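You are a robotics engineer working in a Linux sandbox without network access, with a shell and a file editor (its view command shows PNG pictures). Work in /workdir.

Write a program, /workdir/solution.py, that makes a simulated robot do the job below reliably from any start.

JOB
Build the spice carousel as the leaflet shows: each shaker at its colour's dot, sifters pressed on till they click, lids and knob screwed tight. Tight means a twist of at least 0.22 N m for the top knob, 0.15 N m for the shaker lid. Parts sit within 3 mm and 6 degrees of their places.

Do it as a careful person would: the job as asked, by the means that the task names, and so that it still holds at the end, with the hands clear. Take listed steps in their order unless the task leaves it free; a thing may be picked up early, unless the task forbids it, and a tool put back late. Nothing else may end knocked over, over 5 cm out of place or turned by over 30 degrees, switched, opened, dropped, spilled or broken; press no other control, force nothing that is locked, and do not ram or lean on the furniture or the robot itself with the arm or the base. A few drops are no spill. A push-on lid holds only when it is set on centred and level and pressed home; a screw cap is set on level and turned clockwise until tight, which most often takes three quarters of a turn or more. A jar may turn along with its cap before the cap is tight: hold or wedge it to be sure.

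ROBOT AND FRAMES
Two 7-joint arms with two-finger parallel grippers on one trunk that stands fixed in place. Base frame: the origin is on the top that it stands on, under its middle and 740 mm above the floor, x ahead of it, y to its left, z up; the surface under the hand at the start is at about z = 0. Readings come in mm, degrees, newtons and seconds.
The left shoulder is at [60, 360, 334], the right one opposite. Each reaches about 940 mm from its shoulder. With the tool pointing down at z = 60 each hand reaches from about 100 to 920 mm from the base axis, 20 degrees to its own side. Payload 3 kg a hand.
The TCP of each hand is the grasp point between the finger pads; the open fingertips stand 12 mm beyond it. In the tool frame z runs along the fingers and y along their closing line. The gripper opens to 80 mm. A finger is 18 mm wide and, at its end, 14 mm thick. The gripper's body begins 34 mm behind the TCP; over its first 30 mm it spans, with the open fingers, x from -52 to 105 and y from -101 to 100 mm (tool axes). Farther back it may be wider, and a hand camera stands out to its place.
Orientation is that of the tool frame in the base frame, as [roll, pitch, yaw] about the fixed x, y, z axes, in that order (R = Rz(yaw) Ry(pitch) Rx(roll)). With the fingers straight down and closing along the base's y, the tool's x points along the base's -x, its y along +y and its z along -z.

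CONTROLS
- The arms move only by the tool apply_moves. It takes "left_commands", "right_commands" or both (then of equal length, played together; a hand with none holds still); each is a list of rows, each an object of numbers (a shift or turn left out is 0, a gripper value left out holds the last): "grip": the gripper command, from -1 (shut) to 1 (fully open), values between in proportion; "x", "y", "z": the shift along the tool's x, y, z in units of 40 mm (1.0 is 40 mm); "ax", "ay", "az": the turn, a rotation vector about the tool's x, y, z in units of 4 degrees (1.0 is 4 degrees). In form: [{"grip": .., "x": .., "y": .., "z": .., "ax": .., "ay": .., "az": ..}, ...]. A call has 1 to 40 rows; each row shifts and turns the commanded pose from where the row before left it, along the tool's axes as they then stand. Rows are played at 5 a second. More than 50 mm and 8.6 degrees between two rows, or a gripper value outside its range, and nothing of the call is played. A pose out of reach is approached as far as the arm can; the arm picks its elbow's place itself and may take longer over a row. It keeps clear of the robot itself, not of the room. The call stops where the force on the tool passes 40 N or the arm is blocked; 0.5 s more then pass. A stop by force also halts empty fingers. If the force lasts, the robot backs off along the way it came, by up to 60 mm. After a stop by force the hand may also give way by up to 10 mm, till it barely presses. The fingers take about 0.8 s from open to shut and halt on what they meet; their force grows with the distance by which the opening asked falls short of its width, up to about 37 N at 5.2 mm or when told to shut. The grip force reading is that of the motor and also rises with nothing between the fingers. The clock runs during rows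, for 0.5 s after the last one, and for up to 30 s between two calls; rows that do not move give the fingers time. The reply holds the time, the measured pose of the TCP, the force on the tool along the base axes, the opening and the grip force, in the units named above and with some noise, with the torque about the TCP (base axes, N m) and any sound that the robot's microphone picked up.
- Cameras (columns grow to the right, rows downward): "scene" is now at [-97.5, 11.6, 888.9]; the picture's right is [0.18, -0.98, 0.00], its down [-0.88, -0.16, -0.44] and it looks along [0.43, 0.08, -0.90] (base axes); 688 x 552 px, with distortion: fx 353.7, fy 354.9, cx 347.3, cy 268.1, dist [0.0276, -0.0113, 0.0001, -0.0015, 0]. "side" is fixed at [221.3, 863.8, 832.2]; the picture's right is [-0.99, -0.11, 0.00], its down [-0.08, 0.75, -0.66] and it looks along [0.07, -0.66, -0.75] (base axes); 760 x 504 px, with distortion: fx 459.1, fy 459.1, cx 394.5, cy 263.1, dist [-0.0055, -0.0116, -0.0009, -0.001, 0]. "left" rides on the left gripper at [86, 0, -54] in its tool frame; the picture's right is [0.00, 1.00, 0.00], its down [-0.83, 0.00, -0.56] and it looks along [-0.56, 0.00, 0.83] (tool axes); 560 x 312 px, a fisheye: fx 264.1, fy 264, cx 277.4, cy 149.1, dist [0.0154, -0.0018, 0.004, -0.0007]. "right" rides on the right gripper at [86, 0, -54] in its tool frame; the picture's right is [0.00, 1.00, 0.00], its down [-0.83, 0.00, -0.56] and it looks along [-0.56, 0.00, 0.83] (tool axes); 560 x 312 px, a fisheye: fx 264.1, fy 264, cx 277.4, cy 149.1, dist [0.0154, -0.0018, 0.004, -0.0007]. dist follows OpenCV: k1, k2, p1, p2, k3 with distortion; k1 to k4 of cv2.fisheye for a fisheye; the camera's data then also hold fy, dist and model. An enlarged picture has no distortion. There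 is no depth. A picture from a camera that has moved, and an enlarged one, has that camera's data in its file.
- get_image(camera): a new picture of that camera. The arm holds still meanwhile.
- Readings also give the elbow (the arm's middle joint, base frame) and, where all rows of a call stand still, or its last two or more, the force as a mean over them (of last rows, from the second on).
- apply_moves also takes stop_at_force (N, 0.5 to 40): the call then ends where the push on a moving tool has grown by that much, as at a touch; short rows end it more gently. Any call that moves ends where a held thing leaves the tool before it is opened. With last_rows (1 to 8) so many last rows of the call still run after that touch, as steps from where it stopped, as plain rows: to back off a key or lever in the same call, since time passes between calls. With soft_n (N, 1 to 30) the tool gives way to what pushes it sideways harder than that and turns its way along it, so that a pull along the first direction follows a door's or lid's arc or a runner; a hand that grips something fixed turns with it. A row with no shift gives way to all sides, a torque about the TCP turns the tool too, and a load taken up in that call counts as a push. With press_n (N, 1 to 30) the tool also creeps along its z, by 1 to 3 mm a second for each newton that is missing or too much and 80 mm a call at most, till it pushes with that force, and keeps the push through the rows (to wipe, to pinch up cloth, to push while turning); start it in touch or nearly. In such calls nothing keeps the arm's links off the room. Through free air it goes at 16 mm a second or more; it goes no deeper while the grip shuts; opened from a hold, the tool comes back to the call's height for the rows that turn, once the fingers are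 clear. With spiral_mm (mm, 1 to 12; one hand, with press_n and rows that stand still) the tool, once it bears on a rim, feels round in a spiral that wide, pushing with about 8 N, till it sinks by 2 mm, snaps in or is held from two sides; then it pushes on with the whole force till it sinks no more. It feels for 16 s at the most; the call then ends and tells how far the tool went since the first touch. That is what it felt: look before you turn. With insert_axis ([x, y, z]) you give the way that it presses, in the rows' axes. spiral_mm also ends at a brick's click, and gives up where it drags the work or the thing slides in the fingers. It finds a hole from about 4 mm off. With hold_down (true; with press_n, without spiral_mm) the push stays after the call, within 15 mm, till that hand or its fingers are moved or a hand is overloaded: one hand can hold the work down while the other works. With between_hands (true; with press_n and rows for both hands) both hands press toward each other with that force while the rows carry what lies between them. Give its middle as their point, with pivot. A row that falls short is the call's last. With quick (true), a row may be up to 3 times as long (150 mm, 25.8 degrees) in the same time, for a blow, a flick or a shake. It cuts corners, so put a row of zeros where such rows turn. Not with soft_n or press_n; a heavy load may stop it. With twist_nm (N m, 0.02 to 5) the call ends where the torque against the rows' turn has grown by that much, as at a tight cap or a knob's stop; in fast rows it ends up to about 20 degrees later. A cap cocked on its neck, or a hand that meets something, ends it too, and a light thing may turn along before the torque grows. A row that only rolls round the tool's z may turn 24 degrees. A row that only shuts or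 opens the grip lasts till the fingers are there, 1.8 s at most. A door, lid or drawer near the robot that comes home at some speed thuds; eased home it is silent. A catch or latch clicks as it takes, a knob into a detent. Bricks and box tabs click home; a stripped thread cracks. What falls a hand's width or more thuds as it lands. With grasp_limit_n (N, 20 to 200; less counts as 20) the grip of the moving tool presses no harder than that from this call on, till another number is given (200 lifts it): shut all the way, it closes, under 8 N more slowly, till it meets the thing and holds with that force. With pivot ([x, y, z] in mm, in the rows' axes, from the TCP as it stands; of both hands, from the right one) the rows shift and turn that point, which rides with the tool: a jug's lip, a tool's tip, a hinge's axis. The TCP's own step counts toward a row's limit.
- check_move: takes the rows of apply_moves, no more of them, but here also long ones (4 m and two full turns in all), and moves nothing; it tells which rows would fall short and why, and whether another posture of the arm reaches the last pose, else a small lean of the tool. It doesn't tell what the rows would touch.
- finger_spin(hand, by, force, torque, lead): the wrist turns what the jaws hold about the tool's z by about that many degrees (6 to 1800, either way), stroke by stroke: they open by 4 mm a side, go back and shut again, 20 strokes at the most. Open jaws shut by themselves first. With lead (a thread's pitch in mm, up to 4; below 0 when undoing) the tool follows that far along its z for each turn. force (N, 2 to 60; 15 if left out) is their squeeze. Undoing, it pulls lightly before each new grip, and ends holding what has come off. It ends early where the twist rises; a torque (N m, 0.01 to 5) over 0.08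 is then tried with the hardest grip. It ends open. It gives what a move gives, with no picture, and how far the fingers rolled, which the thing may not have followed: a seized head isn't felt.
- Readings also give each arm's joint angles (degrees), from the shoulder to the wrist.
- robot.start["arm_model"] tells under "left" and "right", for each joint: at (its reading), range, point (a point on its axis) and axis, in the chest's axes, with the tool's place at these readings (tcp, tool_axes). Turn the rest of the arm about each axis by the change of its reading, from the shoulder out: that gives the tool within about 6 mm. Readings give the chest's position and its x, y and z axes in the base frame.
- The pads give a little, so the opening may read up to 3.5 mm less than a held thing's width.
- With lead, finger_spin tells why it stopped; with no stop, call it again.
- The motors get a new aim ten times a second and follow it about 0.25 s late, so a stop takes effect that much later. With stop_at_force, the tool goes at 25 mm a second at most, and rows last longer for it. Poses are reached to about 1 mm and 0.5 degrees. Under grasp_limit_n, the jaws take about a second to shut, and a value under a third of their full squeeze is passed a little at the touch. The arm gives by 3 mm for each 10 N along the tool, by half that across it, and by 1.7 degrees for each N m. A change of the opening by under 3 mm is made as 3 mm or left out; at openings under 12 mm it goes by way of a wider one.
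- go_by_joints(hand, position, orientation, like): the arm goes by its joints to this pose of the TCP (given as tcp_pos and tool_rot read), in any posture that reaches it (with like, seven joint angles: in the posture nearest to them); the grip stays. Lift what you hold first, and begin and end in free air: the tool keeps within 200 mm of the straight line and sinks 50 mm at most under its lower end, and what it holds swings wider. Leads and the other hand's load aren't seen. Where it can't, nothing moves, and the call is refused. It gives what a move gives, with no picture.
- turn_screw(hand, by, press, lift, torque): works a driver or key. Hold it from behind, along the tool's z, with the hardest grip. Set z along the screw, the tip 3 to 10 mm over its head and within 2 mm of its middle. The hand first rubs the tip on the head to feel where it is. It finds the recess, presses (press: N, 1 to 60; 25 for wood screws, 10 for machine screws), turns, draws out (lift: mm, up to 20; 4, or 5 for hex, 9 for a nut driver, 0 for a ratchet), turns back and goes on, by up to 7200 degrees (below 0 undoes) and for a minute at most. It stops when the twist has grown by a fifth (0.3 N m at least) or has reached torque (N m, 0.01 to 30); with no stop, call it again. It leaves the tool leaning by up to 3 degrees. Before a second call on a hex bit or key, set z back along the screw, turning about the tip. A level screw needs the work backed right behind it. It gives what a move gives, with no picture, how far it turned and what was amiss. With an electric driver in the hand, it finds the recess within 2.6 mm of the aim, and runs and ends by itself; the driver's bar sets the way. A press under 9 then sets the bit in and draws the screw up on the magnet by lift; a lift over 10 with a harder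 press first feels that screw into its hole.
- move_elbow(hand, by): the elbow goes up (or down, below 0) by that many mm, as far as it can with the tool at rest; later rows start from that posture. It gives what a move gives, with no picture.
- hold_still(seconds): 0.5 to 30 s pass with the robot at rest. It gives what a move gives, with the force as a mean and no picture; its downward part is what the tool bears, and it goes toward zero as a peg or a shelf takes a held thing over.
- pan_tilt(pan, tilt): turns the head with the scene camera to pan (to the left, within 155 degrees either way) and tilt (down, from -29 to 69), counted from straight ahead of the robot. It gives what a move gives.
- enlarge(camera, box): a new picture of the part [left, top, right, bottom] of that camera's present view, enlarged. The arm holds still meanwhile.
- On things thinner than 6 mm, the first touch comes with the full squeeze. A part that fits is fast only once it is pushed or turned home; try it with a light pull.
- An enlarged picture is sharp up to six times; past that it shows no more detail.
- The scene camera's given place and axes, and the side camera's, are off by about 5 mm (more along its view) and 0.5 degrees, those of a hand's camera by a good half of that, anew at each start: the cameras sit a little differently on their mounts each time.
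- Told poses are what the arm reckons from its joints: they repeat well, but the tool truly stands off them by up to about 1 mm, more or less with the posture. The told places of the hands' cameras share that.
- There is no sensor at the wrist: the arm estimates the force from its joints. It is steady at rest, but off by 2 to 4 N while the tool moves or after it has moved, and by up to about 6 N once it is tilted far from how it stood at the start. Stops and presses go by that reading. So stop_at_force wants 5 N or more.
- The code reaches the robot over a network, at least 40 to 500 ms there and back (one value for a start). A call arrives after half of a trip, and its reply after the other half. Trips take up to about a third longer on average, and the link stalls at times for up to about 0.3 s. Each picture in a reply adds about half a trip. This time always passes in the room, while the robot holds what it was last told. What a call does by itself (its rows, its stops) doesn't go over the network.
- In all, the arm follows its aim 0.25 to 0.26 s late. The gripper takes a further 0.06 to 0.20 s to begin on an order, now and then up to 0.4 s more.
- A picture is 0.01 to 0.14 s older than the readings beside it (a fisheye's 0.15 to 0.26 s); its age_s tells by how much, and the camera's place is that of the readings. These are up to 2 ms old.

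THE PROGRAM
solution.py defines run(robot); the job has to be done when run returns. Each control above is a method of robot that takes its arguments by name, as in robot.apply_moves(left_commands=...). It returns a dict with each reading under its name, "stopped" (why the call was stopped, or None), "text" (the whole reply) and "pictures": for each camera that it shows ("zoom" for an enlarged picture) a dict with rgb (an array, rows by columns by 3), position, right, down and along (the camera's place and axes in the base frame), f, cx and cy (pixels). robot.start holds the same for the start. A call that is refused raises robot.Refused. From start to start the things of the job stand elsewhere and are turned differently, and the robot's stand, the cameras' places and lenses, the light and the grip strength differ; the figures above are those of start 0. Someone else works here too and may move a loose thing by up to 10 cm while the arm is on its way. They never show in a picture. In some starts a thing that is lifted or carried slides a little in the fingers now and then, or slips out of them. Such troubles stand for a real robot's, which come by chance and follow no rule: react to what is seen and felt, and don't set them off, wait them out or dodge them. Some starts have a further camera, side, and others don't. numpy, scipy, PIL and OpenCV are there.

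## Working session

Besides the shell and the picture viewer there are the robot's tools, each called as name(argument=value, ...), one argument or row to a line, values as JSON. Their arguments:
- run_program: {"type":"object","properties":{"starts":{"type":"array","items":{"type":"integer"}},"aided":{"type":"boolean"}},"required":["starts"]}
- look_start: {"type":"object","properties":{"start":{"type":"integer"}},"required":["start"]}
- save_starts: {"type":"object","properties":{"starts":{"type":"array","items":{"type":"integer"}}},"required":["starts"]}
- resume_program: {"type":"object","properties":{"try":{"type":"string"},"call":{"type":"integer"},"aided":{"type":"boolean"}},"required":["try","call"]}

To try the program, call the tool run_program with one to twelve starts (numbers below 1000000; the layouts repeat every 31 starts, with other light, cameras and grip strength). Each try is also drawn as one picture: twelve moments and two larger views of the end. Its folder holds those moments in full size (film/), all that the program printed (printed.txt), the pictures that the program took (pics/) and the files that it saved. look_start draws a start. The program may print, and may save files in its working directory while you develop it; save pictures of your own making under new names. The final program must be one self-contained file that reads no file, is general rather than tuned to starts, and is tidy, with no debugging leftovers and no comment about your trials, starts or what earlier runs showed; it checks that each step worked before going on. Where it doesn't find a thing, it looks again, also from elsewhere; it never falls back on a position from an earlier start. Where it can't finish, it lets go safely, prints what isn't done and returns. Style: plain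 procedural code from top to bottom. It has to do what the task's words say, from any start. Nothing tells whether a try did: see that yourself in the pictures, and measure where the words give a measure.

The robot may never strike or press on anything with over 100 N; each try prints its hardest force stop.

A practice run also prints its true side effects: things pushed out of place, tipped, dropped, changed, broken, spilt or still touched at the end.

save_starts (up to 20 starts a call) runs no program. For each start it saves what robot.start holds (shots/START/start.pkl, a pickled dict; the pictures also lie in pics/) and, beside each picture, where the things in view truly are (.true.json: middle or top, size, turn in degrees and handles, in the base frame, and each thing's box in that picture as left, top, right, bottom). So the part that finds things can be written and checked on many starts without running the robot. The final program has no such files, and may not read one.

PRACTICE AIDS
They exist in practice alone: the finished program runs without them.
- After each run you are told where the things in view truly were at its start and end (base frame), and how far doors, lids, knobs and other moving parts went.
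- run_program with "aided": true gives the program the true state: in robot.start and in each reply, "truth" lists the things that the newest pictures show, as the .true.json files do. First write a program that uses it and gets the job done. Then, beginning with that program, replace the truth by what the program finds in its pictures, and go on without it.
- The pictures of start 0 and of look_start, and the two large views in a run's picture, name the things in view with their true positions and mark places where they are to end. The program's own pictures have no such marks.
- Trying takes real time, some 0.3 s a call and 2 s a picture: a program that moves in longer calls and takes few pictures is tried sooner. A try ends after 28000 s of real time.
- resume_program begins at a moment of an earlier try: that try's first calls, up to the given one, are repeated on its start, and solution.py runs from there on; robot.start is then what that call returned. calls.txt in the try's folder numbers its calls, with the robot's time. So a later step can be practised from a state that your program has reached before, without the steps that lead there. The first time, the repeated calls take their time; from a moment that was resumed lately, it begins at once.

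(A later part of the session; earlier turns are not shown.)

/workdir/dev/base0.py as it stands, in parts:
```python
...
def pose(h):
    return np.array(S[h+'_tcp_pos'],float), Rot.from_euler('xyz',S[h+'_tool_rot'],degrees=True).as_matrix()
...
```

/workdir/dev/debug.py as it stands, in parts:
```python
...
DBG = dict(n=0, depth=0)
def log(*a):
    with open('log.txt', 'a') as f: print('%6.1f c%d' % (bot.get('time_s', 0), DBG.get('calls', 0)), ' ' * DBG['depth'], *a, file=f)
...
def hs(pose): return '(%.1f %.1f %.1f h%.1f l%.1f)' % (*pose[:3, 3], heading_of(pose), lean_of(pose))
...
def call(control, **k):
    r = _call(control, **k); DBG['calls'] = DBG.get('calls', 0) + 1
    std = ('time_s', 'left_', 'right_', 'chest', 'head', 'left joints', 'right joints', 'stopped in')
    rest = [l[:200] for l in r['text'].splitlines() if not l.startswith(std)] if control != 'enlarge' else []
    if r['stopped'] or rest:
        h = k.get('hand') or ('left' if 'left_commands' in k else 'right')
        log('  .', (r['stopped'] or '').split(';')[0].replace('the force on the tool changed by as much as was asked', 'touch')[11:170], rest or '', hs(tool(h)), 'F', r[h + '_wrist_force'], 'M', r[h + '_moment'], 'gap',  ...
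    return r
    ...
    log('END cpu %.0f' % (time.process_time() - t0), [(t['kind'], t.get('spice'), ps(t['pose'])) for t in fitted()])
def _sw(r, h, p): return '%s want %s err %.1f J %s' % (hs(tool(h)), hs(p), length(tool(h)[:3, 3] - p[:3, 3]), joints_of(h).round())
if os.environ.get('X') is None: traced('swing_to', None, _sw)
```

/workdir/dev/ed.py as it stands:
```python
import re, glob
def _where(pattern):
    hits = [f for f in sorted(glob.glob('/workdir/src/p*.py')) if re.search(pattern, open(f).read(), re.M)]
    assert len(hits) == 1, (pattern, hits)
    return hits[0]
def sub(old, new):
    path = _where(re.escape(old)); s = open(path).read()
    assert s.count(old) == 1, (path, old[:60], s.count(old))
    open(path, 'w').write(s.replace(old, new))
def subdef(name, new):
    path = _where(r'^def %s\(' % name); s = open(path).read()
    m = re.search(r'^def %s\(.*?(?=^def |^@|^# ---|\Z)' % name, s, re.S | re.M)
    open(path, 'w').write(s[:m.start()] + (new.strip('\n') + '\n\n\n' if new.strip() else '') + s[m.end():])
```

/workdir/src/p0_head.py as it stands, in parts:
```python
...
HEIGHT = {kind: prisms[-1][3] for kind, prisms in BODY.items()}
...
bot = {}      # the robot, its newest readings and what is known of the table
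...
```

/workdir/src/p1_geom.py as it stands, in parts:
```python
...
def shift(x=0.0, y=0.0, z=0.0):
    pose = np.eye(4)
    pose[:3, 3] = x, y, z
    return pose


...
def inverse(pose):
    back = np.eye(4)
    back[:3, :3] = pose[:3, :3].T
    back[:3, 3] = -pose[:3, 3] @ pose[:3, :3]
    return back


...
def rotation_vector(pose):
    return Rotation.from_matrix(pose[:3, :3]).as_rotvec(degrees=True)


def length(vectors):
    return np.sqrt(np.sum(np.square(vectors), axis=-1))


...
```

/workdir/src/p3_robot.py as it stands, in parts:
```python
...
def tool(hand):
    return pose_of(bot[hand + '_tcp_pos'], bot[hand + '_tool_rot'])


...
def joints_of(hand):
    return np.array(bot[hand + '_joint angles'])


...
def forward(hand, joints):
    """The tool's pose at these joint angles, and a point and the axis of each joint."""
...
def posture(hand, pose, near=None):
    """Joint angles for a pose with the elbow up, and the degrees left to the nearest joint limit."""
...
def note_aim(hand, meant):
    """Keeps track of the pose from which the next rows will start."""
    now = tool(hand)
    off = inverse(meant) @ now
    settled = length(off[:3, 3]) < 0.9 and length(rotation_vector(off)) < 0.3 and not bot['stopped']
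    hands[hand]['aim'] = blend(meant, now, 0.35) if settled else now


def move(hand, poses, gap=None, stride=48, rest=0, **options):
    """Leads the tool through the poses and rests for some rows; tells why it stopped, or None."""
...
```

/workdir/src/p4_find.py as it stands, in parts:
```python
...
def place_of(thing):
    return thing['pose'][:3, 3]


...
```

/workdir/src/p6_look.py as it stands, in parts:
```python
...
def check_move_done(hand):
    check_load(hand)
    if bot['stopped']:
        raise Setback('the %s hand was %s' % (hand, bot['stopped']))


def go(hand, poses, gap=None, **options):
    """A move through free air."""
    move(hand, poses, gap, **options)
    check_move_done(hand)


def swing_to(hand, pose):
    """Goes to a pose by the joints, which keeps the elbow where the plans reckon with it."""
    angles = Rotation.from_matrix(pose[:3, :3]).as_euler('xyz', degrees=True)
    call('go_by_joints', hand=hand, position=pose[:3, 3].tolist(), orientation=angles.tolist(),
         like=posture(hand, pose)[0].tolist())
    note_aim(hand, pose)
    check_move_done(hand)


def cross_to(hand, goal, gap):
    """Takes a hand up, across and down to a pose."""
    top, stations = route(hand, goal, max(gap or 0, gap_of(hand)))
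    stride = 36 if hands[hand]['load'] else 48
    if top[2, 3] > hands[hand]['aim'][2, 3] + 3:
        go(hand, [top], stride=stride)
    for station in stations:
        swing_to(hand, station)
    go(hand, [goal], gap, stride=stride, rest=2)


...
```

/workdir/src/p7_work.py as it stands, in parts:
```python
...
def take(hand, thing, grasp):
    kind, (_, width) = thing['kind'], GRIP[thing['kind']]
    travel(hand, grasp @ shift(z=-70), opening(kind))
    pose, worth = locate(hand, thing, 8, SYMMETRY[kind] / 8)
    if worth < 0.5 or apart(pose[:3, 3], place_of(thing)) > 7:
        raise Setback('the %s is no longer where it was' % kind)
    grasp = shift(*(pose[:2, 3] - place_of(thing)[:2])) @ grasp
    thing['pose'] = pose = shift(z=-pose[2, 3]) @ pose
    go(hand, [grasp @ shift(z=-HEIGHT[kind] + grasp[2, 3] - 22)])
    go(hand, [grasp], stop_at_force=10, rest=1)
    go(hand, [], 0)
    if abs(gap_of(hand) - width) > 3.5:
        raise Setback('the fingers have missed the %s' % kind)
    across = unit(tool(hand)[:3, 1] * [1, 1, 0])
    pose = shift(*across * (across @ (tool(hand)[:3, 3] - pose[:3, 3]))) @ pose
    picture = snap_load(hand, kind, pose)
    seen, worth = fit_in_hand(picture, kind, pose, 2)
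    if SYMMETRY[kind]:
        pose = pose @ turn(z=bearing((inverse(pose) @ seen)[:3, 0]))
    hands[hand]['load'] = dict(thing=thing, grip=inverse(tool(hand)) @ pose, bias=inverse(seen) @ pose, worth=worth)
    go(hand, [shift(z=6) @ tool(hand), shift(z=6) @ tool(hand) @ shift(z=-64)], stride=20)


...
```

View /workdir/runs/017_start4/film.png

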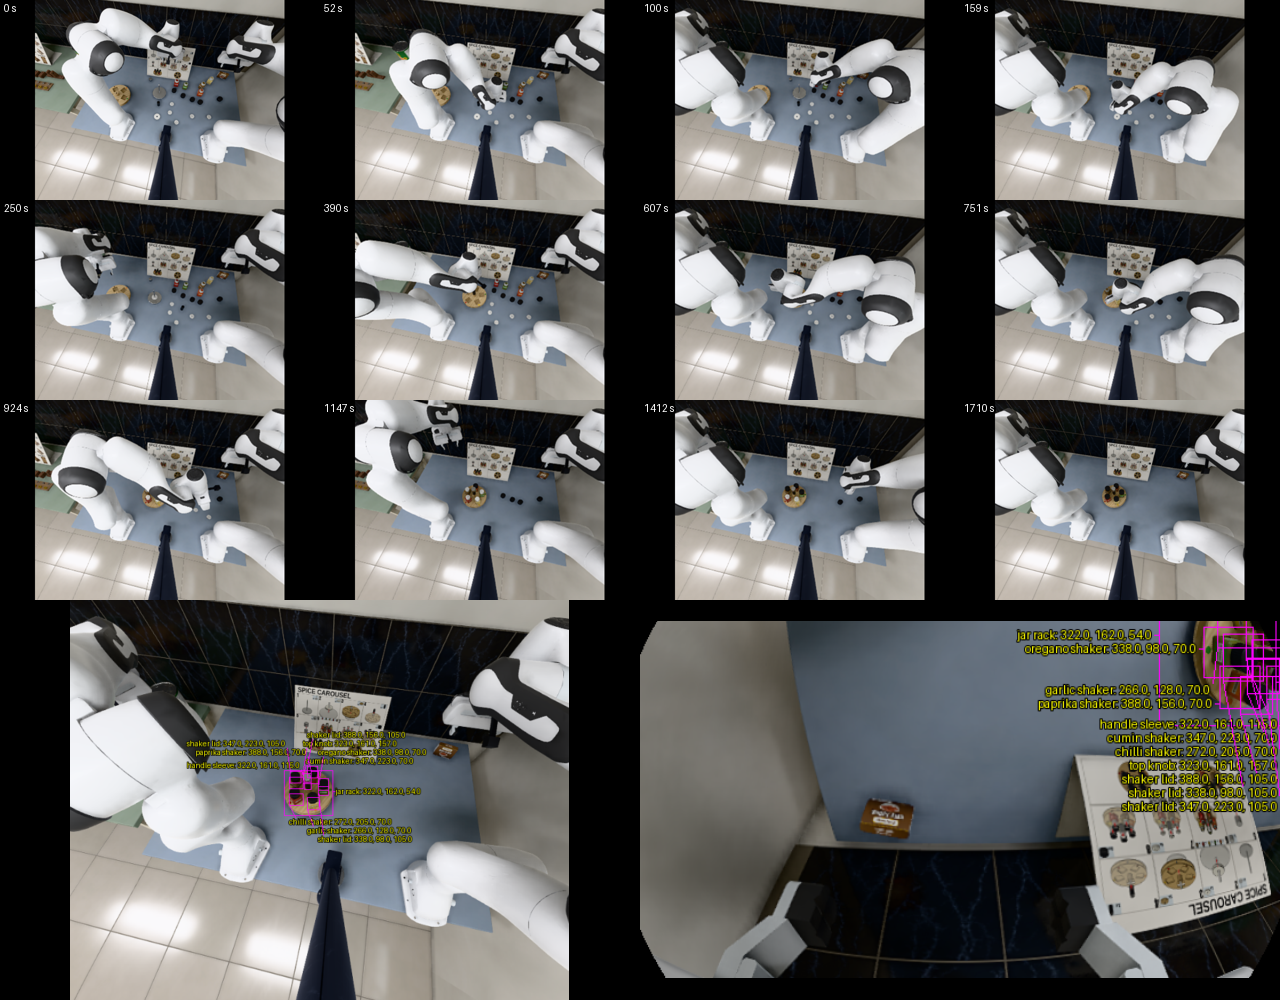

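```bash
cd /workdir && grep -v "swing_to" runs/017_start4/log.txt | cut -c1-190 | awk '$1>296 && $1<345' ; echo ...; grep -v "swing_to" runs/017_start4/log.txt | cut -c1-190 | awk '$1>345 && $1<620' | grep -v "fit_in_hand\|take_in" | head -70
```

```text
 305.1 c221    locate -> e062 sleeve (261.1 -98.9 -0.3 y0.0 t0.0) was (259.9 -98.7 0.5 y0.0 t0.0) w 0.78
 309.1 c225    fit_in_hand -> e063 sleeve reach 2 shift [ 0.   0.2 -0. ] turn [ 0.  -0.1 -0. ] w 0.67
 310.8 c226   take -> (261.4 -98.5 125.2 h230.1 l0.3) F[3.3, -0.9, -1.2] M[0.16, 0.16, -0.15] gap 25.9
 310.8 c226   bring right
 313.4 c228      . ght hand): the held thing left the tool ['heard: thud', 'stopped (right hand): the held thing left the tool; the commanded pose is now the measured one'] (299.5 11.3 202.3
 313.4 c228  recover 
 313.4 c228  fit_next =========== sleeve
 316.3 c231   take_in -> e064 lid(391,-95) lid(430,-6) lid(368,-182) sleeve(297,-5) sifter(134,-68) sifter(208,-1) | 17 loose
 318.8 c233   take_in -> e065 shaker(503,-16) lid(391,-95) lid(368,-182) lid(430,-6) sleeve(297,-5) sifter(134,-68) sifter(208,-2) | 17 loose
 318.8 c233   open_seats -> 1
 318.8 c233   plan_carry -> sleeve [297.1  -4.7   0.3] ('right', '(297.1 -4.7 54.0 h240.0 l-0.0)', '(318.7 159.6 85.3 y0.0 t0.0)')
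 318.8 c233   take right sleeve
 324.5 c236    locate -> e066 sleeve (296.9 -3.6 8.3 y0.0 t0.0) was (297.1 -4.7 0.3 y0.0 t0.0) w 0.75
 328.2 c240    fit_in_hand -> e067 sleeve reach 2 shift [-4.2  0.2 -3. ] turn [-0.  -6.6  0. ] w 0.33
 329.9 c241   take -> (296.8 -3.7 124.4 h240.1 l0.0) F[1.7, -0.1, 0.1] M[0.09, -0.04, -0.09] gap 26.0
 329.9 c241   bring right
 333.8 c245    fit_in_hand -> e068 sleeve reach 2 shift [-1.4  0.1  0.1] turn [-0.  -4.3 -0. ] w 0.36
 333.8 c246    locate -> e069 rack (319.7 159.5 22.4 y-0.0 t0.0) was (318.7 159.6 23.3 y0.0 t0.0) w 0.79
 335.5 c248    fit_in_hand -> e070 sleeve reach 2 shift [ 0.2  0.  -0.5] turn [ 0.  -0.3 -0. ] w 0.38
 339.6 c250      . row 11 (right hand): touch  (321.4 162.8 189.2 h240.2 l-4.8) F [1.9, -0.1, -1.0] M [-0.04, -0.07, -0.06] gap 26.0
 343.3 c251      . row 5 (right hand): it sank and bears again, or is held from two sides ['the right tool went since the first touch: [0.4, 0.4, -21.4]'] (322.2 163.1 167.9 h240.3 l-4.0) F 
 344.4 c252      . row 1 (right hand): touch  (322.1 163.1 167.6 h240.2 l-4.0) F [-0.3, -0.6, -0.4] M [0.21, -0.26, 0.07] gap 26.0
...
 346.7 c256    locate -> e072 rack (319.5 159.8 22.0 y0.0 t0.0) was (319.7 159.5 23.3 y-0.0 t0.0) w 0.76
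 353.9 c260      . row 18 (right hand): touch  (321.9 162.9 168.1 h240.3 l-3.8) F [5.8, 1.1, -1.7] M [0.29, 0.12, 0.03] gap 26.0
 362.9 c261      . row 5 (right hand): it sank and bears again, or is held from two sides ['the right tool went since the first touch: [-0.8, -1.6, -34.9]'] (321.1 161.4 130.2 h240.5 l-2.3) 
 363.8 c262   bring -> stroke 0 over -2.1 off [0.7 0.8] (321.0 161.3 137.8 h240.5 l-2.2) F[1.1, 0.5, -0.6] M[0.07, 0.11, -0.22] gap 26.0 J [ 60.  22.   4. 118.  -2.  41.   4.]
 366.3 c265   locate -> e074 sleeve (320.0 159.7 84.8 y0.0 t0.0) was (319.5 159.8 85.3 y0.0 t0.0) w 0.74
 366.3 c265  fit_next =========== knob
 375.5 c271   open_seats -> 1
 375.5 c271   plan_carry -> knob [509.  245.5   0.5] ('left', '(509.0 245.5 16.0 h170.0 l-0.0)', '(320.0 159.7 145.3 y0.0 t0.0)')
 375.5 c271   take left knob
 379.8 c274    locate -> e076 knob (509.2 245.6 0.1 y0.0 t0.0) was (509.0 245.5 0.5 y0.0 t0.0) w 0.76
 385.9 c279   take -> (508.8 245.5 85.8 h169.9 l-0.2) F[0.4, 0.6, -0.8] M[-0.14, -0.02, 0.05] gap 33.8
 385.9 c279   bring left
 391.1 c284    locate -> e080 rack (318.9 160.0 22.3 y-0.1 t0.0) was (319.5 159.8 23.3 y0.0 t0.0) w 0.85
 391.1 c285    locate -> e081 sleeve (319.0 159.2 85.0 y-0.1 t0.0) was (319.4 160.0 85.3 y-0.1 t0.0) w 0.76
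 396.1 c289      . row 4 (left hand): touch  (319.5 159.2 168.2 h249.7 l-0.2) F [0.3, -0.4, 0.0] M [-0.04, 0.09, 0.05] gap 33.8
 396.1 c289   bring -> stroke 240 over 7.5 off [0.6 0.6] (319.5 159.2 168.2 h249.7 l-0.2) F[0.3, -0.4, 0.0] M[-0.04, 0.09, 0.05] gap 33.8 J [ 35. -20.   3. 168.   2.  32. 106.]
 403.5 c291   turn_stroke -> False (319.9 159.3 167.7 h9.7 l-0.2) F[-0.4, 0.8, 0.3] M[-0.07, -0.01, -0.03] gap 33.7
 421.4 c297   turn_stroke -> False (319.6 159.6 166.8 h9.3 l-0.5) F[1.6, -4.7, 1.6] M[-0.06, -0.1, 0.12] gap 33.5
 439.4 c303   turn_stroke -> False (319.7 159.4 166.5 h9.3 l0.0) F[-0.5, 0.7, 4.0] M[-0.06, 0.02, 0.08] gap 34.0
 457.1 c309   turn_stroke -> False (320.4 159.7 165.6 h9.3 l-0.0) F[1.0, -4.6, -0.1] M[0.02, 0.09, 0.13] gap 33.8
 474.8 c315   turn_stroke -> False (319.9 159.4 165.2 h9.5 l-0.2) F[-5.1, -1.0, 4.0] M[-0.17, 0.06, 0.05] gap 33.5
 492.2 c321   turn_stroke -> False (319.9 159.5 164.8 h9.2 l-0.1) F[-4.4, -1.4, 3.3] M[0.02, 0.01, 0.03] gap 34.0
 510.8 c327   turn_stroke -> False (319.9 159.7 164.0 h9.5 l-0.5) F[-4.8, 1.0, 4.1] M[-0.19, -0.19, 0.09] gap 33.8
 528.4 c333   turn_stroke -> False (319.9 159.6 163.5 h9.3 l-0.2) F[-6.3, 0.6, 4.6] M[-0.23, -0.05, -0.03] gap 33.5
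 546.2 c339   turn_stroke -> False (319.8 159.7 162.7 h9.9 l-0.1) F[-0.9, 0.4, 3.3] M[-0.1, 0.11, 0.33] gap 33.9
 558.1 c345     . row 3 (left hand): the torque grew by the amount asked  (319.3 158.7 163.0 h242.9 l-0.5) F [1.4, -1.7, -0.3] M [0.13, -0.04, -0.09] gap 33.9
 559.2 c346   twist -> -0.13 (319.3 158.7 163.0 h243.0 l-0.5)
 561.0 c348   twist -> 0.46 (319.3 158.7 163.0 h242.2 l-0.5)
 561.0 c348   turn_stroke -> True (319.3 158.7 163.0 h242.2 l-0.5) F[-0.6, -0.4, 0.0] M[-0.02, -0.1, 0.42] gap 33.9
 563.5 c351   locate -> e083 knob (319.6 159.1 144.6 y-0.1 t0.0) was (319.0 159.2 145.0 y-0.1 t0.0) w 0.75
 573.2 c357  locate -> e084 rack (319.4 159.4 21.9 y1.0 t0.0) was (318.9 160.0 23.3 y-0.1 t0.0) w 0.89
 573.2 c357  read_dots -> {'paprika': 0, 'cumin': 1, 'chilli': 2, 'garlic': 3, 'oregano': 4} [[0.77, 2.14, -0.15], [0.58, 1.03, -0.36], [1.32, 0.17, -0.08], [0.28, 1.54, 0.16], [-0.87, 1.36,
 573.2 c357  fit_next =========== shaker
 577.8 c360   open_seats -> chilli [0.83, 0.09, -0.16]
 577.8 c360   plan_carry -> shaker [502.  -16.   -0.4] ('right', '(502.0 -16.0 76.0 h219.9 l12.0)', '(265.3 197.3 29.3 y145.0 t0.0)')
 577.8 c360   take right shaker
 583.0 c363    locate -> e086 shaker (502.7 -14.8 -0.5 y-0.9 t0.0) was (502.0 -16.0 -0.4 y-0.1 t0.0) w 0.76
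 588.8 c368   take -> (492.3 -23.7 145.6 h219.7 l12.0) F[2.4, 0.7, -3.2] M[-0.04, 0.05, -0.14] gap 34.8
 588.8 c368   bring right
 597.0 c375    locate -> e089 rack (319.4 159.7 22.7 y0.9 t0.0) was (319.4 159.4 23.3 y1.0 t0.0) w 0.71
 603.4 c379      . row 11 (right hand): touch  (265.4 197.8 106.2 h183.3 l12.3) F [2.5, 0.5, -2.0] M [0.04, -0.01, 0.02] gap 34.8
 603.4 c379   bring -> stroke 0 over -0.6 off [0.7 0.3] (265.4 197.8 106.2 h183.3 l12.3) F[2.5, 0.5, -2.0] M[0.04, -0.01, 0.02] gap 34.8 J [ 71.  26.  -0. 120. -22.  31.  87.]
 605.9 c382   locate -> e091 shaker (265.9 197.8 29.6 y145.1 t0.0) was (265.3 197.6 29.3 y144.9 t0.0) w 0.75
 605.9 c382  fit_next =========== shaker
 611.1 c386   open_seats -> oregano [0.03, 0.41, -0.1]
 611.1 c386   plan_carry -> shaker [ 484.8 -102.7   -1.3] ('right', '(484.8 -102.7 76.0 h212.8 l12.0)', '(340.9 97.2 29.3 y-71.1 t0.0)')
 611.1 c386   take right shaker
 617.1 c389    locate -> e093 shaker (486.0 -101.8 -0.9 y-7.9 t0.0) was (484.8 -102.7 -1.3 y-7.2 t0.0) w 0.71
```

```bash
cd /workdir && grep -v "swing_to" runs/017_start4/log.txt | cut -c1-175 | awk '$1>620 && $1<1000' | grep -v "fit_in_hand\|take_in\| take \|bring right\|bring left\|fit_next\|rack (" | head -90
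```

```text
 635.0 c403   bring -> stroke 0 over -0.5 off [0.1 0.4] (341.2 97.5 106.1 h-32.6 l12.0) F[2.8, -0.7, 4.1] M[0.04, 0.32, 0.19] gap 34.8 J [  52.   20.    5.  129.   20.   33. -
 637.9 c406   locate -> e098 shaker (340.1 97.9 29.6 y-70.7 t0.0) was (341.3 97.3 29.3 y-71.0 t0.0) w 0.76
 643.0 c409   open_seats -> paprika [0.73, 0.28, -0.02]
 643.0 c409   plan_carry -> shaker [ 439.1 -242.6   -0.7] ('right', '(439.1 -242.6 76.0 h218.1 l12.0)', '(385.9 160.9 29.3 y1.0 t0.0)')
 648.8 c412    locate -> e100 shaker (439.7 -242.1 -0.2 y-2.0 t0.0) was (439.1 -242.6 -0.7 y-1.9 t0.0) w 0.78
 666.7 c426   bring -> stroke 0 over -0.4 off [-0.5  0.6] (385.5 161.7 106.2 h41.4 l12.2) F[2.9, -0.1, 3.6] M[0.0, 0.12, 0.04] gap 34.8 J [  55.   34.    3.  102.    2.   55. 
 669.2 c429   locate -> e105 shaker (386.4 161.8 29.5 y-0.6 t0.0) was (385.7 161.4 29.3 y1.2 t0.0) w 0.74
 675.4 c432   open_seats -> cumin [0.27, 0.26, -0.07]
 675.4 c432   plan_carry -> shaker [ 517.8 -256.9   -1.1] ('right', '(517.8 -256.9 76.0 h189.3 l12.0)', '(338.7 223.3 29.3 y73.2 t0.0)')
 680.5 c435    locate -> e107 shaker (518.6 -256.8 0.2 y48.3 t0.0) was (517.8 -256.9 -1.1 y49.3 t0.0) w 0.79
 700.1 c449   bring -> stroke 0 over -0.6 off [ 0.1 -0.1] (339.6 224.5 106.2 h35.6 l12.7) F[2.5, -2.3, 3.4] M[0.06, -0.28, 0.14] gap 34.6 J [  60.   39.    3.   94.    4.   58
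 703.0 c452   locate -> e112 shaker (337.9 223.7 29.5 y71.9 t0.0) was (338.7 223.7 29.3 y72.7 t0.0) w 0.74
 710.0 c457   open_seats -> garlic [0.2, 0.36, 0.08]
 710.0 c457   plan_carry -> shaker [ 593.8 -331.2   -1.3] ('right', '(593.8 -331.2 76.0 h194.2 l12.0)', '(266.1 121.0 29.3 y-143.3 t0.0)')
 714.9 c460    locate -> e114 shaker (594.1 -330.7 0.1 y-25.5 t0.0) was (593.8 -331.2 -1.3 y-25.8 t0.0) w 0.79
 723.3 c466      . row 3 (right hand): the held thing left the tool ['heard: thud'] (581.1 -333.6 222.3 h194.2 l12.0) F [1.9, -1.1, -0.1] M [0.19, 0.05, -0.16] gap 12.1
 723.3 c466    !! travel Setback('the shaker has slipped out of the fingers')
 723.3 c466  recover 
 728.8 c471   open_seats -> garlic [0.17, 0.36, 0.06]
 728.8 c471   plan_carry -> shaker [ 583.3 -332.8   -1.6] ('right', '(583.3 -332.8 76.0 h165.2 l12.0)', '(266.1 121.0 29.3 y-143.3 t0.0)')
 734.0 c474    locate -> e118 shaker (583.8 -332.4 0.5 y-15.1 t0.0) was (583.3 -332.8 -1.6 y-14.8 t0.0) w 0.79
 754.0 c490   bring -> stroke 0 over -0.3 off [0.6 0.4] (267.0 120.2 106.4 h223.5 l12.3) F[3.0, -0.6, 1.4] M[0.15, 0.24, 0.15] gap 34.6 J [ 69.  17.  -4. 140. -17.  13.  38.]
 756.5 c493   locate -> e123 shaker (266.2 119.5 29.6 y-142.4 t0.0) was (266.8 119.8 29.3 y-143.0 t0.0) w 0.76
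 760.6 c496   open_seats -> 5
 760.6 c496   plan_carry -> sifter [289.3  -6.6   0.5] ('right', '(289.3 -6.6 15.0 h240.0 l12.0)', '(266.0 197.6 104.8 y145.2 t0.0)')
 766.0 c499    locate -> e125 sifter (289.6 -6.0 -0.3 y0.0 t0.0) was (289.3 -6.6 0.5 y0.0 t0.0) w 0.77
 777.6 c510    locate -> e129 shaker (266.2 197.6 29.6 y145.0 t0.0) was (266.1 197.7 29.3 y145.1 t0.0) w 0.75
 782.1 c514   bring -> stroke 0 over 3.7 off [-0.   0.4] (266.2 198.2 124.1 h184.7 l12.2) F[3.1, 0.1, 2.0] M[-0.01, 0.03, 0.17] gap 34.9 J [ 72.  24.  -1. 121. -20.  32.  84.]
 789.0 c523     .  ['heard: snap'] (266.8 198.4 120.0 h184.8 l12.1) F [3.4, -5.4, 17.5] M [-0.12, 0.04, 0.01] gap 34.9
 789.7 c524   press_home -> True (266.7 198.4 120.0 h184.7 l12.0) F[4.3, -2.3, 6.0] M[0.03, 0.01, 0.0] gap 34.9
 792.6 c527   locate -> e131 sifter (266.3 198.3 104.5 y145.0 t0.0) was (266.2 197.6 105.1 y145.0 t0.0) w 0.64
 797.0 c530   open_seats -> 4
 797.0 c530   plan_carry -> sifter [207.7  -1.7   0.5] ('right', '(207.7 -1.7 15.0 h-80.0 l12.0)', '(339.9 97.8 104.8 y-70.7 t0.0)')
 804.4 c535    locate -> e133 sifter (207.9 -1.1 -0.4 y0.0 t0.0) was (207.7 -1.7 0.5 y0.0 t0.0) w 0.78
 816.2 c548    locate -> e137 shaker (340.3 97.8 29.4 y-70.8 t0.0) was (340.0 98.0 29.3 y-70.6 t0.0) w 0.76
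 821.0 c552      . row 3 (right hand): touch  (340.9 97.9 126.8 h-31.1 l11.8) F [3.6, 0.0, 0.9] M [-0.05, 0.12, 0.22] gap 35.0
 821.0 c552   bring -> stroke 0 over 6.7 off [ 0.6 -0. ] (340.9 97.9 126.8 h-31.1 l11.8) F[3.6, 0.0, 0.9] M[-0.05, 0.12, 0.22] gap 35.0 J [  55.   17.    2.  129.   20.   35. 
 829.3 c563   press_home -> False (341.2 98.3 122.9 h-31.1 l11.6) F[2.3, -0.4, 5.3] M[0.04, -0.15, 0.28] gap 35.0
 839.6 c573     .  ['heard: snap'] (334.5 101.5 128.1 h-31.2 l11.6) F [-1.1, -3.3, 16.8] M [-0.05, 0.01, 0.05] gap 0.0
 840.4 c574   press_home -> True (334.5 101.5 128.3 h-31.2 l11.7) F[1.1, -1.4, 6.8] M[-0.02, 0.06, 0.1] gap 0.0
 841.7 c576   locate -> e139 sifter (340.9 97.3 104.7 y-70.8 t0.0) was (340.3 97.8 104.9 y-70.8 t0.0) w 0.73
 854.0 c583   open_seats -> 3
 854.0 c583   plan_carry -> sifter [133.3 -66.9   0.3] ('left', '(133.3 -66.9 15.0 h10.0 l12.0)', '(386.4 161.6 104.8 y-0.8 t0.0)')
 861.1 c586    locate -> e141 sifter (133.9 -67.3 -0.9 y0.0 t0.0) was (133.3 -66.9 0.3 y0.0 t0.0) w 0.82
 873.1 c599    locate -> e145 shaker (385.9 161.5 29.0 y-1.1 t0.0) was (386.1 161.7 29.3 y-0.7 t0.0) w 0.76
 877.8 c603   bring -> stroke 0 over 3.6 off [-0.3 -0. ] (385.5 161.7 123.1 h-41.0 l12.0) F[0.5, 0.3, -0.3] M[-0.07, -0.01, -0.03] gap 34.6 J [  36.    1.   -5.  152.   -3.   
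 882.4 c609     .  ['heard: snap'] (386.7 161.2 120.3 h-41.0 l11.8) F [-2.1, 2.9, 15.9] M [0.06, -0.1, -0.02] gap 34.6
 883.1 c610   press_home -> True (385.9 161.6 120.1 h-41.0 l11.9) F[0.6, 0.2, 4.0] M[0.02, -0.05, -0.03] gap 34.6
 885.7 c613   locate -> e147 sifter (385.6 161.1 104.6 y-1.1 t0.0) was (385.9 161.5 104.5 y-1.1 t0.0) w 0.75
 894.8 c616   open_seats -> 2
 894.8 c616   plan_carry -> sifter [ 211.3 -190.6    0.3] ('left', '(211.3 -190.6 15.0 h100.0 l12.0)', '(337.8 223.2 104.8 y72.2 t0.0)')
 901.6 c619    locate -> e149 sifter (211.8 -190.7 -0.9 y0.0 t0.0) was (211.3 -190.6 0.3 y0.0 t0.0) w 0.78
 905.5 c622  recover 
 924.3 c631   open_seats -> 2
 924.3 c631   plan_carry -> sifter [ 274.4 -219.3    0.2] ('left', '(274.4 -219.3 15.0 h110.0 l12.0)', '(337.8 223.2 104.8 y72.2 t0.0)')
 932.5 c634    locate -> e152 sifter (275.0 -219.2 -1.2 y0.0 t0.0) was (274.4 -219.3 0.2 y0.0 t0.0) w 0.78
 946.3 c647    locate -> e156 shaker (337.7 223.9 28.4 y71.7 t0.0) was (338.0 223.4 29.3 y72.0 t0.0) w 0.75
 951.2 c651      . row 3 (left hand): touch  (339.1 224.5 126.9 h31.7 l11.7) F [0.4, 1.5, -0.1] M [-0.14, -0.05, 0.0] gap 34.9
 951.2 c651   bring -> stroke 0 over 8.0 off [ 0.4 -0.1] (339.1 224.5 126.9 h31.7 l11.7) F[0.4, 1.5, -0.1] M[-0.14, -0.05, 0.0] gap 34.9 J [  25.  -12.   -2.  167.   18.   32.
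 958.0 c660   press_home -> False (339.5 224.3 123.7 h31.7 l11.9) F[1.1, 1.3, 3.5] M[-0.11, 0.11, 0.02] gap 34.9
 967.3 c669     .  ['heard: snap'] (333.6 220.0 127.5 h31.8 l11.8) F [-3.6, 3.1, 16.3] M [0.08, -0.17, 0.03] gap 0.0
 968.0 c670   press_home -> True (332.5 220.3 127.7 h31.8 l11.9) F[-0.2, 2.0, 4.4] M[0.06, -0.08, 0.03] gap 0.0
 969.4 c672   locate -> e158 sifter (338.7 223.1 104.2 y71.7 t0.0) was (337.7 223.9 103.9 y71.7 t0.0) w 0.72
 978.4 c678   open_seats -> 1
 978.4 c678   plan_carry -> sifter [ 233.7 -331.1    0.4] ('left', '(233.7 -331.1 16.4 h60.0 l28.0)', '(265.8 120.3 104.8 y-142.5 t0.0)')
 991.0 c685    locate -> e160 sifter (233.9 -330.6 -1.0 y0.0 t0.0) was (233.7 -331.1 0.4 y0.0 t0.0) w 0.81
```

```bash
cd /workdir && grep -v "swing_to" runs/017_start4/log.txt | cut -c1-165 | awk '$1>1000' | grep -v "fit_in_hand\|take_in\| take \|bring right\|bring left\|fit_next\|open_seats\|turn_stroke -> False\|lid (.* t0.0) was (.* -\?[01]\.. y0.0" | head -100
```

```text
1002.9 c695    locate -> e164 rack (319.4 159.2 22.9 y1.0 t0.0) was (319.3 160.3 23.3 y0.9 t0.0) w 0.71
1002.9 c696    locate -> e165 shaker (266.1 119.1 28.6 y-143.3 t0.0) was (266.0 119.2 29.3 y-142.4 t0.0) w 0.70
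1008.2 c700   bring -> stroke 0 over 3.8 off [-0.3 -0.2] (265.9 119.1 124.2 h266.2 l28.2) F[1.1, 0.5, 1.5] M[0.03, 0.0, 0.01] gap 34.6 J [  56.   -2.    1.  156.  -2
1012.0 c705     .  ['heard: snap'] (266.6 118.4 121.4 h266.2 l28.2) F [0.6, 5.4, 15.3] M [0.07, 0.18, 0.07] gap 34.6
1012.8 c706   press_home -> True (265.9 118.8 121.5 h266.2 l28.2) F[2.1, 1.0, 1.1] M[0.06, 0.09, 0.05] gap 34.6
1015.3 c709   locate -> e168 sifter (265.8 119.2 104.2 y-143.3 t0.0) was (266.1 119.1 104.1 y-143.3 t0.0) w 0.70
1022.9 c712   plan_carry -> lid [428.7  -4.6   1.1] ('left', '(428.7 -4.6 22.0 h-10.0 l12.0)', '(385.8 160.3 94.3 y-1.1 t0.0)')
1041.7 c725    locate -> e173 rack (319.4 160.3 22.6 y1.0 t0.0) was (319.4 159.2 23.3 y1.0 t0.0) w 0.65
1041.7 c726    locate -> e174 sifter (385.6 161.4 103.9 y-1.2 t0.0) was (385.8 161.3 104.5 y-1.2 t0.0) w 0.68
1047.6 c730      . row 8 (left hand): touch  (386.4 161.7 119.7 h48.1 l12.3) F [0.7, 0.2, 0.3] M [0.04, 0.04, 0.07] gap 42.6
1047.6 c730   bring -> stroke 90 over 4.1 off [0.3 0.1] (386.4 161.7 119.7 h48.1 l12.3) F[0.7, 0.2, 0.3] M[0.04, 0.04, 0.07] gap 42.6 J [  32.   -0.   -2.  157.   25
1104.9 c762     . row 11 (left hand): the torque grew by the amount asked  (386.7 160.3 114.1 h-36.2 l12.2) F [-0.5, 1.5, 0.5] M [-0.18, -0.14, 0.03] gap 42.7
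1105.9 c763   twist -> 0.03 (386.6 160.2 114.1 h-36.2 l12.2)
1107.7 c765   twist -> 0.01 (386.7 160.1 114.1 h-37.9 l12.1)
1109.5 c767   twist -> -0.04 (386.6 160.1 114.1 h-39.9 l12.1)
1111.3 c769   twist -> 0.29 (386.4 160.0 114.1 h-41.8 l12.1)
1113.1 c771   twist -> 0.23 (386.4 160.0 114.1 h-43.6 l12.1)
1122.4 c778     . row 3 (left hand): the torque grew by the amount asked  (386.9 161.3 114.2 h42.3 l12.0) F [0.9, 0.7, -0.3] M [-0.03, -0.01, 0.05] gap 42.8
1123.4 c779   twist -> 0.06 (386.9 161.3 114.1 h42.3 l12.0)
1125.2 c781   twist -> 0.01 (387.0 161.3 114.1 h40.3 l12.0)
1127.0 c783   twist -> 0.03 (387.1 161.4 114.2 h38.3 l11.9)
1128.8 c785   twist -> 0.47 (387.1 161.5 114.1 h37.1 l12.0)
1128.8 c785   turn_stroke -> True (387.1 161.5 114.1 h37.1 l12.0) F[0.4, 2.2, -0.6] M[-0.21, 0.13, 0.46] gap 42.8
1132.1 c789   locate -> e176 lid (386.3 160.9 92.8 y-1.2 t0.0) was (385.6 161.4 93.7 y-1.2 t0.0) w 0.71
1140.2 c794   plan_carry -> lid [389.6 -94.2   0.9] ('right', '(389.6 -94.2 22.0 h220.0 l12.0)', '(340.6 97.7 94.7 y-70.9 t0.0)')
1166.5 c810    locate -> e181 rack (320.0 159.8 23.6 y0.8 t0.0) was (319.4 160.3 23.3 y1.0 t0.0) w 0.63
1166.5 c811    locate -> e182 sifter (340.7 96.8 104.4 y-71.1 t0.0) was (341.0 97.0 104.9 y-71.1 t0.0) w 0.70
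1172.4 c815      . row 8 (right hand): touch  (341.4 96.9 119.1 h-21.3 l12.0) F [1.2, -0.7, 0.7] M [-0.01, -0.04, 0.14] gap 42.8
1172.4 c815   bring -> stroke 100 over 3.4 off [0.3 0.4] (341.4 96.9 119.1 h-21.3 l12.0) F[1.2, -0.7, 0.7] M[-0.01, -0.04, 0.14] gap 42.8 J [  53.   19.    3.  128. 
1212.0 c835     . row 10 (right hand): the torque grew by the amount asked  (341.7 96.2 117.3 h-89.1 l11.8) F [3.1, -0.3, 2.0] M [-0.02, 0.16, -0.05] gap 42.8
1213.0 c836   twist -> -0.07 (341.6 96.4 117.4 h-89.1 l11.8)
1214.8 c838   twist -> -0.02 (341.4 96.6 117.4 h268.7 l11.8)
1216.6 c840   twist -> -0.15 (341.4 96.6 117.3 h266.9 l11.8)
1218.5 c842   twist -> -0.14 (341.4 96.6 117.3 h264.7 l11.8)
1220.2 c844   twist -> -0.08 (341.4 96.6 117.3 h262.9 l11.8)
1222.0 c846   twist -> 0.05 (341.4 96.6 117.3 h260.7 l11.8)
1223.9 c848   twist -> 0.12 (341.4 96.6 117.3 h258.9 l11.8)
1225.7 c850   twist -> -0.13 (341.4 96.6 117.2 h256.7 l11.8)
1248.1 c864     . row 4 (right hand): the torque grew by the amount asked  (341.2 97.1 116.5 h-41.5 l12.0) F [3.0, -0.6, -0.5] M [0.14, 0.05, 0.05] gap 42.6
1249.1 c865   twist -> 0.04 (341.2 97.2 116.5 h-41.6 l12.0)
1250.9 c867   twist -> -0.02 (341.2 97.3 116.5 h-43.5 l12.1)
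1252.7 c869   twist -> 0.00 (341.2 97.3 116.5 h-45.4 l12.1)
1254.5 c871   twist -> 0.01 (341.1 97.3 116.5 h-47.3 l12.1)
1256.3 c873   twist -> 0.07 (341.1 97.3 116.5 h-49.4 l12.0)
1258.1 c875   twist -> 0.07 (341.1 97.3 116.5 h-51.2 l12.0)
1259.9 c877   twist -> 0.22 (341.0 97.3 116.5 h-53.3 l12.0)
1261.8 c879   twist -> 0.20 (341.0 97.3 116.5 h-55.4 l12.0)
1264.1 c881     . row 4 (right hand): the torque grew by the amount asked  (339.2 97.4 116.5 h-82.4 l12.0) F [1.8, -0.2, -1.5] M [0.23, 0.22, 0.17] gap 42.2
1265.1 c882   twist -> 0.15 (339.1 97.4 116.4 h-82.3 l12.0)
1267.0 c884   twist -> 0.63 (338.9 97.4 116.4 h-83.4 l12.0)
1267.0 c884   turn_stroke -> True (338.9 97.4 116.4 h-83.4 l12.0) F[3.8, -1.0, -0.5] M[0.2, 0.07, 0.62] gap 42.2
1270.2 c888   locate -> e184 lid (339.3 97.9 93.4 y-71.1 t0.0) was (340.7 96.8 94.2 y-71.1 t0.0) w 0.71
1273.8 c891   plan_carry -> lid [ 367.8 -182.5    0.8] ('right', '(367.8 -182.5 22.0 h-80.0 l12.0)', '(339.5 222.5 93.7 y71.6 t0.0)')
1296.2 c908    locate -> e189 rack (321.8 162.0 23.4 y-3.7 t0.0) was (320.0 159.8 23.3 y0.8 t0.0) w 0.62
1296.2 c909    locate -> e190 sifter (346.2 222.8 104.6 y67.1 t0.0) was (346.2 223.1 103.9 y67.1 t0.0) w 0.64
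1301.9 c913   bring -> stroke 70 over 2.9 off [0.7 0.8] (347.1 223.9 119.4 h87.2 l11.9) F[0.5, -0.9, 3.4] M[0.2, -0.04, 0.19] gap 42.2 J [  62.   38.    3.   93.   -
1341.3 c939     . row 5 (right hand): the torque grew by the amount asked  (346.5 224.2 115.2 h59.1 l12.2) F [1.5, -0.8, 1.2] M [0.15, -0.02, 0.01] gap 42.4
1342.4 c940   twist -> 0.01 (346.6 224.0 115.3 h59.0 l12.2)
1344.2 c942   twist -> 0.04 (346.7 224.0 115.2 h57.0 l12.1)
1346.0 c944   twist -> 0.06 (346.7 223.9 115.3 h55.1 l12.2)
1347.8 c946   twist -> 0.07 (346.6 223.8 115.3 h53.1 l12.2)
1349.6 c948   twist -> 0.10 (346.7 223.7 115.3 h51.1 l12.2)
1351.4 c950   twist -> 0.08 (346.9 223.4 115.3 h49.1 l12.2)
1353.2 c952   twist -> 0.04 (346.9 223.4 115.3 h47.2 l12.2)
1355.0 c954   twist -> 0.06 (346.9 223.3 115.3 h45.2 l12.2)
1386.5 c974     . row 8 (right hand): the torque grew by the amount asked  (347.9 223.9 114.6 h36.4 l11.8) F [1.8, -1.8, -0.1] M [0.13, 0.09, 0.0] gap 42.2
1387.5 c975   twist -> -0.01 (347.9 224.0 114.6 h36.4 l11.8)
1389.3 c977   twist -> 0.05 (347.9 224.1 114.6 h34.2 l11.7)
1391.2 c979   twist -> 0.25 (347.8 224.0 114.6 h32.6 l11.7)
1393.0 c981   twist -> 0.33 (347.9 223.9 114.6 h30.6 l11.7)
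1394.8 c983   twist -> 0.34 (347.9 223.9 114.6 h28.8 l11.7)
1396.6 c985   twist -> 0.56 (348.3 224.0 114.7 h27.0 l11.6)
1396.6 c985   turn_stroke -> True (348.3 224.0 114.7 h27.0 l11.6) F[3.5, 0.5, 0.1] M[0.16, 0.18, 0.53] gap 42.1
1399.9 c989   locate -> e192 lid (346.0 223.1 93.6 y67.1 t0.0) was (346.2 222.8 94.4 y67.1 t0.0) w 0.74
1405.9 c992   plan_carry -> lid [ 356.1 -253.1    1.2] ('right', '(356.1 -253.1 22.0 h-40.0 l12.0)', '(265.1 126.5 93.9 y-148.1 t0.0)')
1427.4 c1007    locate -> e197 rack (322.2 161.4 23.9 y-3.8 t0.0) was (321.8 162.0 23.3 y-3.7 t0.0) w 0.69
1427.4 c1008    locate -> e198 sifter (265.7 125.9 104.6 y-148.2 t0.0) was (265.4 126.0 104.1 y-148.2 t0.0) w 0.66
1433.1 c1012   bring -> stroke 100 over 3.3 off [1.2 0.8] (266.8 126.2 119.7 h261.7 l12.0) F[2.0, -2.4, 2.8] M[0.4, 0.01, 0.12] gap 42.4 J [ 62.  15.   5. 140.   8. 
1459.9 c1026     . row 10 (right hand): the torque grew by the amount asked  (266.4 126.1 116.6 h192.0 l12.4) F [3.0, -1.9, -1.2] M [0.31, 0.09, -0.11] gap 42.4
1460.9 c1027   twist -> -0.11 (266.3 126.2 116.6 h192.0 l12.4)
1462.7 c1029   twist -> -0.12 (266.2 126.3 116.6 h190.3 l12.4)
1464.5 c1031   twist -> -0.04 (266.2 126.2 116.6 h188.0 l12.4)
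1466.3 c1033   twist -> -0.07 (266.2 126.3 116.6 h186.2 l12.4)
1468.2 c1035   twist -> -0.03 (266.1 126.3 116.5 h184.2 l12.5)
1470.0 c1037   twist -> -0.08 (266.1 126.3 116.5 h182.0 l12.5)
1471.8 c1039   twist -> -0.02 (266.1 126.3 116.5 h180.3 l12.5)
1473.7 c1041   twist -> -0.03 (266.1 126.3 116.5 h178.3 l12.5)
1498.2 c1055     . row 13 (right hand): the torque grew by the amount asked  (266.3 126.4 113.9 h161.4 l11.9) F [2.1, -2.0, 0.5] M [0.12, -0.03, 0.19] gap 42.9
1499.3 c1056   twist -> 0.18 (266.3 126.4 113.9 h161.5 l11.9)
1501.1 c1058   twist -> 0.10 (266.2 126.5 113.8 h159.6 l11.9)
1511.3 c1065     . row 7 (right hand): the torque grew by the amount asked  (265.1 126.2 113.4 h217.6 l12.2) F [2.4, -1.5, -0.4] M [0.37, 0.12, 0.06] gap 42.2
1512.4 c1066   twist -> 0.06 (265.3 126.1 113.4 h217.7 l12.2)
1514.2 c1068   twist -> 0.19 (265.3 126.1 113.4 h215.9 l12.2)
1516.0 c1070   twist -> 0.61 (265.1 126.1 113.3 h215.0 l12.3)
1516.0 c1070   turn_stroke -> True (265.1 126.1 113.3 h215.0 l12.3) F[4.6, -0.4, -1.1] M[0.16, 0.05, 0.61] gap 42.2
1519.3 c1074   locate -> e200 lid (266.6 127.2 93.1 y-148.2 t0.0) was (265.7 125.9 94.4 y-148.2 t0.0) w 0.74
1527.7 c1079   plan_carry -> lid [ 421.8 -424.7    1.3] ('right', '(421.8 -424.7 22.0 h230.0 l12.0)', '(272.2 204.3 94.9 y140.3 t0.0)')
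1552.7 c1095    locate -> e205 rack (321.9 162.0 24.2 y-4.1 t0.0) was (322.2 161.4 23.3 y-3.8 t0.0) w 0.68
1552.7 c1096    locate -> e206 sifter (272.5 205.1 104.8 y139.9 t0.0) was (272.2 205.3 105.1 y139.9 t0.0) w 0.65
1558.7 c1100      . row 8 (right hand): touch  (272.5 205.1 119.4 h190.3 l12.1) F [2.4, -2.3, -0.1] M [0.26, -0.06, -0.01] gap 42.8
```

```bash
cd /workdir && python3 - <<'EOF'
exec(open('/workdir/dev/ed.py').read())
subdef('swing_to', '''
def swing_to(hand, pose):
    """Goes to a pose by the joints, which keeps the elbow where the plans reckon with it.

    Where the robot refuses that, the way is halved, down to steps short enough for plain rows.
    """
    joints, step = posture(hand, pose)[0], inverse(tool(hand)) @ pose
    angles = Rotation.from_matrix(pose[:3, :3]).as_euler('xyz', degrees=True)
    try:
        call('go_by_joints', hand=hand, position=pose[:3, 3].tolist(), orientation=angles.tolist(), like=joints.tolist())
        note_aim(hand, pose)
    except bot['robot'].Refused:
        if length(step[:3, 3]) < 120 and length(rotation_vector(step)) < 45:
            move(hand, [pose], stride=36)
        else:
            swing_to(hand, forward(hand, (joints_of(hand) + joints) / 2)[0])
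            swing_to(hand, pose)
    check_move_done(hand)
''')
sub('''    grasp = shift(*(pose[:2, 3] - place_of(thing)[:2])) @ grasp
    thing['pose'] = pose = shift(z=-pose[2, 3]) @ pose
    go(hand, [grasp @ shift(z=-HEIGHT[kind] + grasp[2, 3] - 22)])
''', '''    if pose[2, 3] < 4:
        pose[2, 3] = 0
    lead = HEIGHT[kind] - grasp[2, 3] + 22
    grasp, thing['pose'] = shift(*(pose[:3, 3] - place_of(thing) * [1, 1, 0])) @ grasp, pose
    go(hand, [grasp @ shift(z=-lead)])
''')
EOF
python3 - <<'EOF'
s=open('/workdir/dev/debug.py').read()
s=s[:s.index('def _sw(')]
s+='''_swing = swing_to
def swing_to(h, p):
    n = DBG.get('calls', 0); _swing(h, p)
    if DBG.get('calls', 0) > n + 1 or abs(joints_of(h)[2]) > 15: log('swing_to odd', hs(p), joints_of(h).round())
'''
open('/workdir/dev/debug.py','w').write(s)
EOF
dev/mk; cat > dev/ev <<'EOF'
#!/bin/bash
# ev RUN: notable events of a batch
for d in /workdir/runs/$1_*; do echo "== $(basename $d) $(tail -1 $d/log.txt | cut -c1-30)"; grep -a "!!\|Traceback\|Error\|odd\|crack\|blocked\|left the tool\|press_home -> False\|leant" $d/log.txt | cut -c1-${2:-170} | head -${3:-14}; done
EOF
chmod +x dev/ev
```

```text
1775 lines
```

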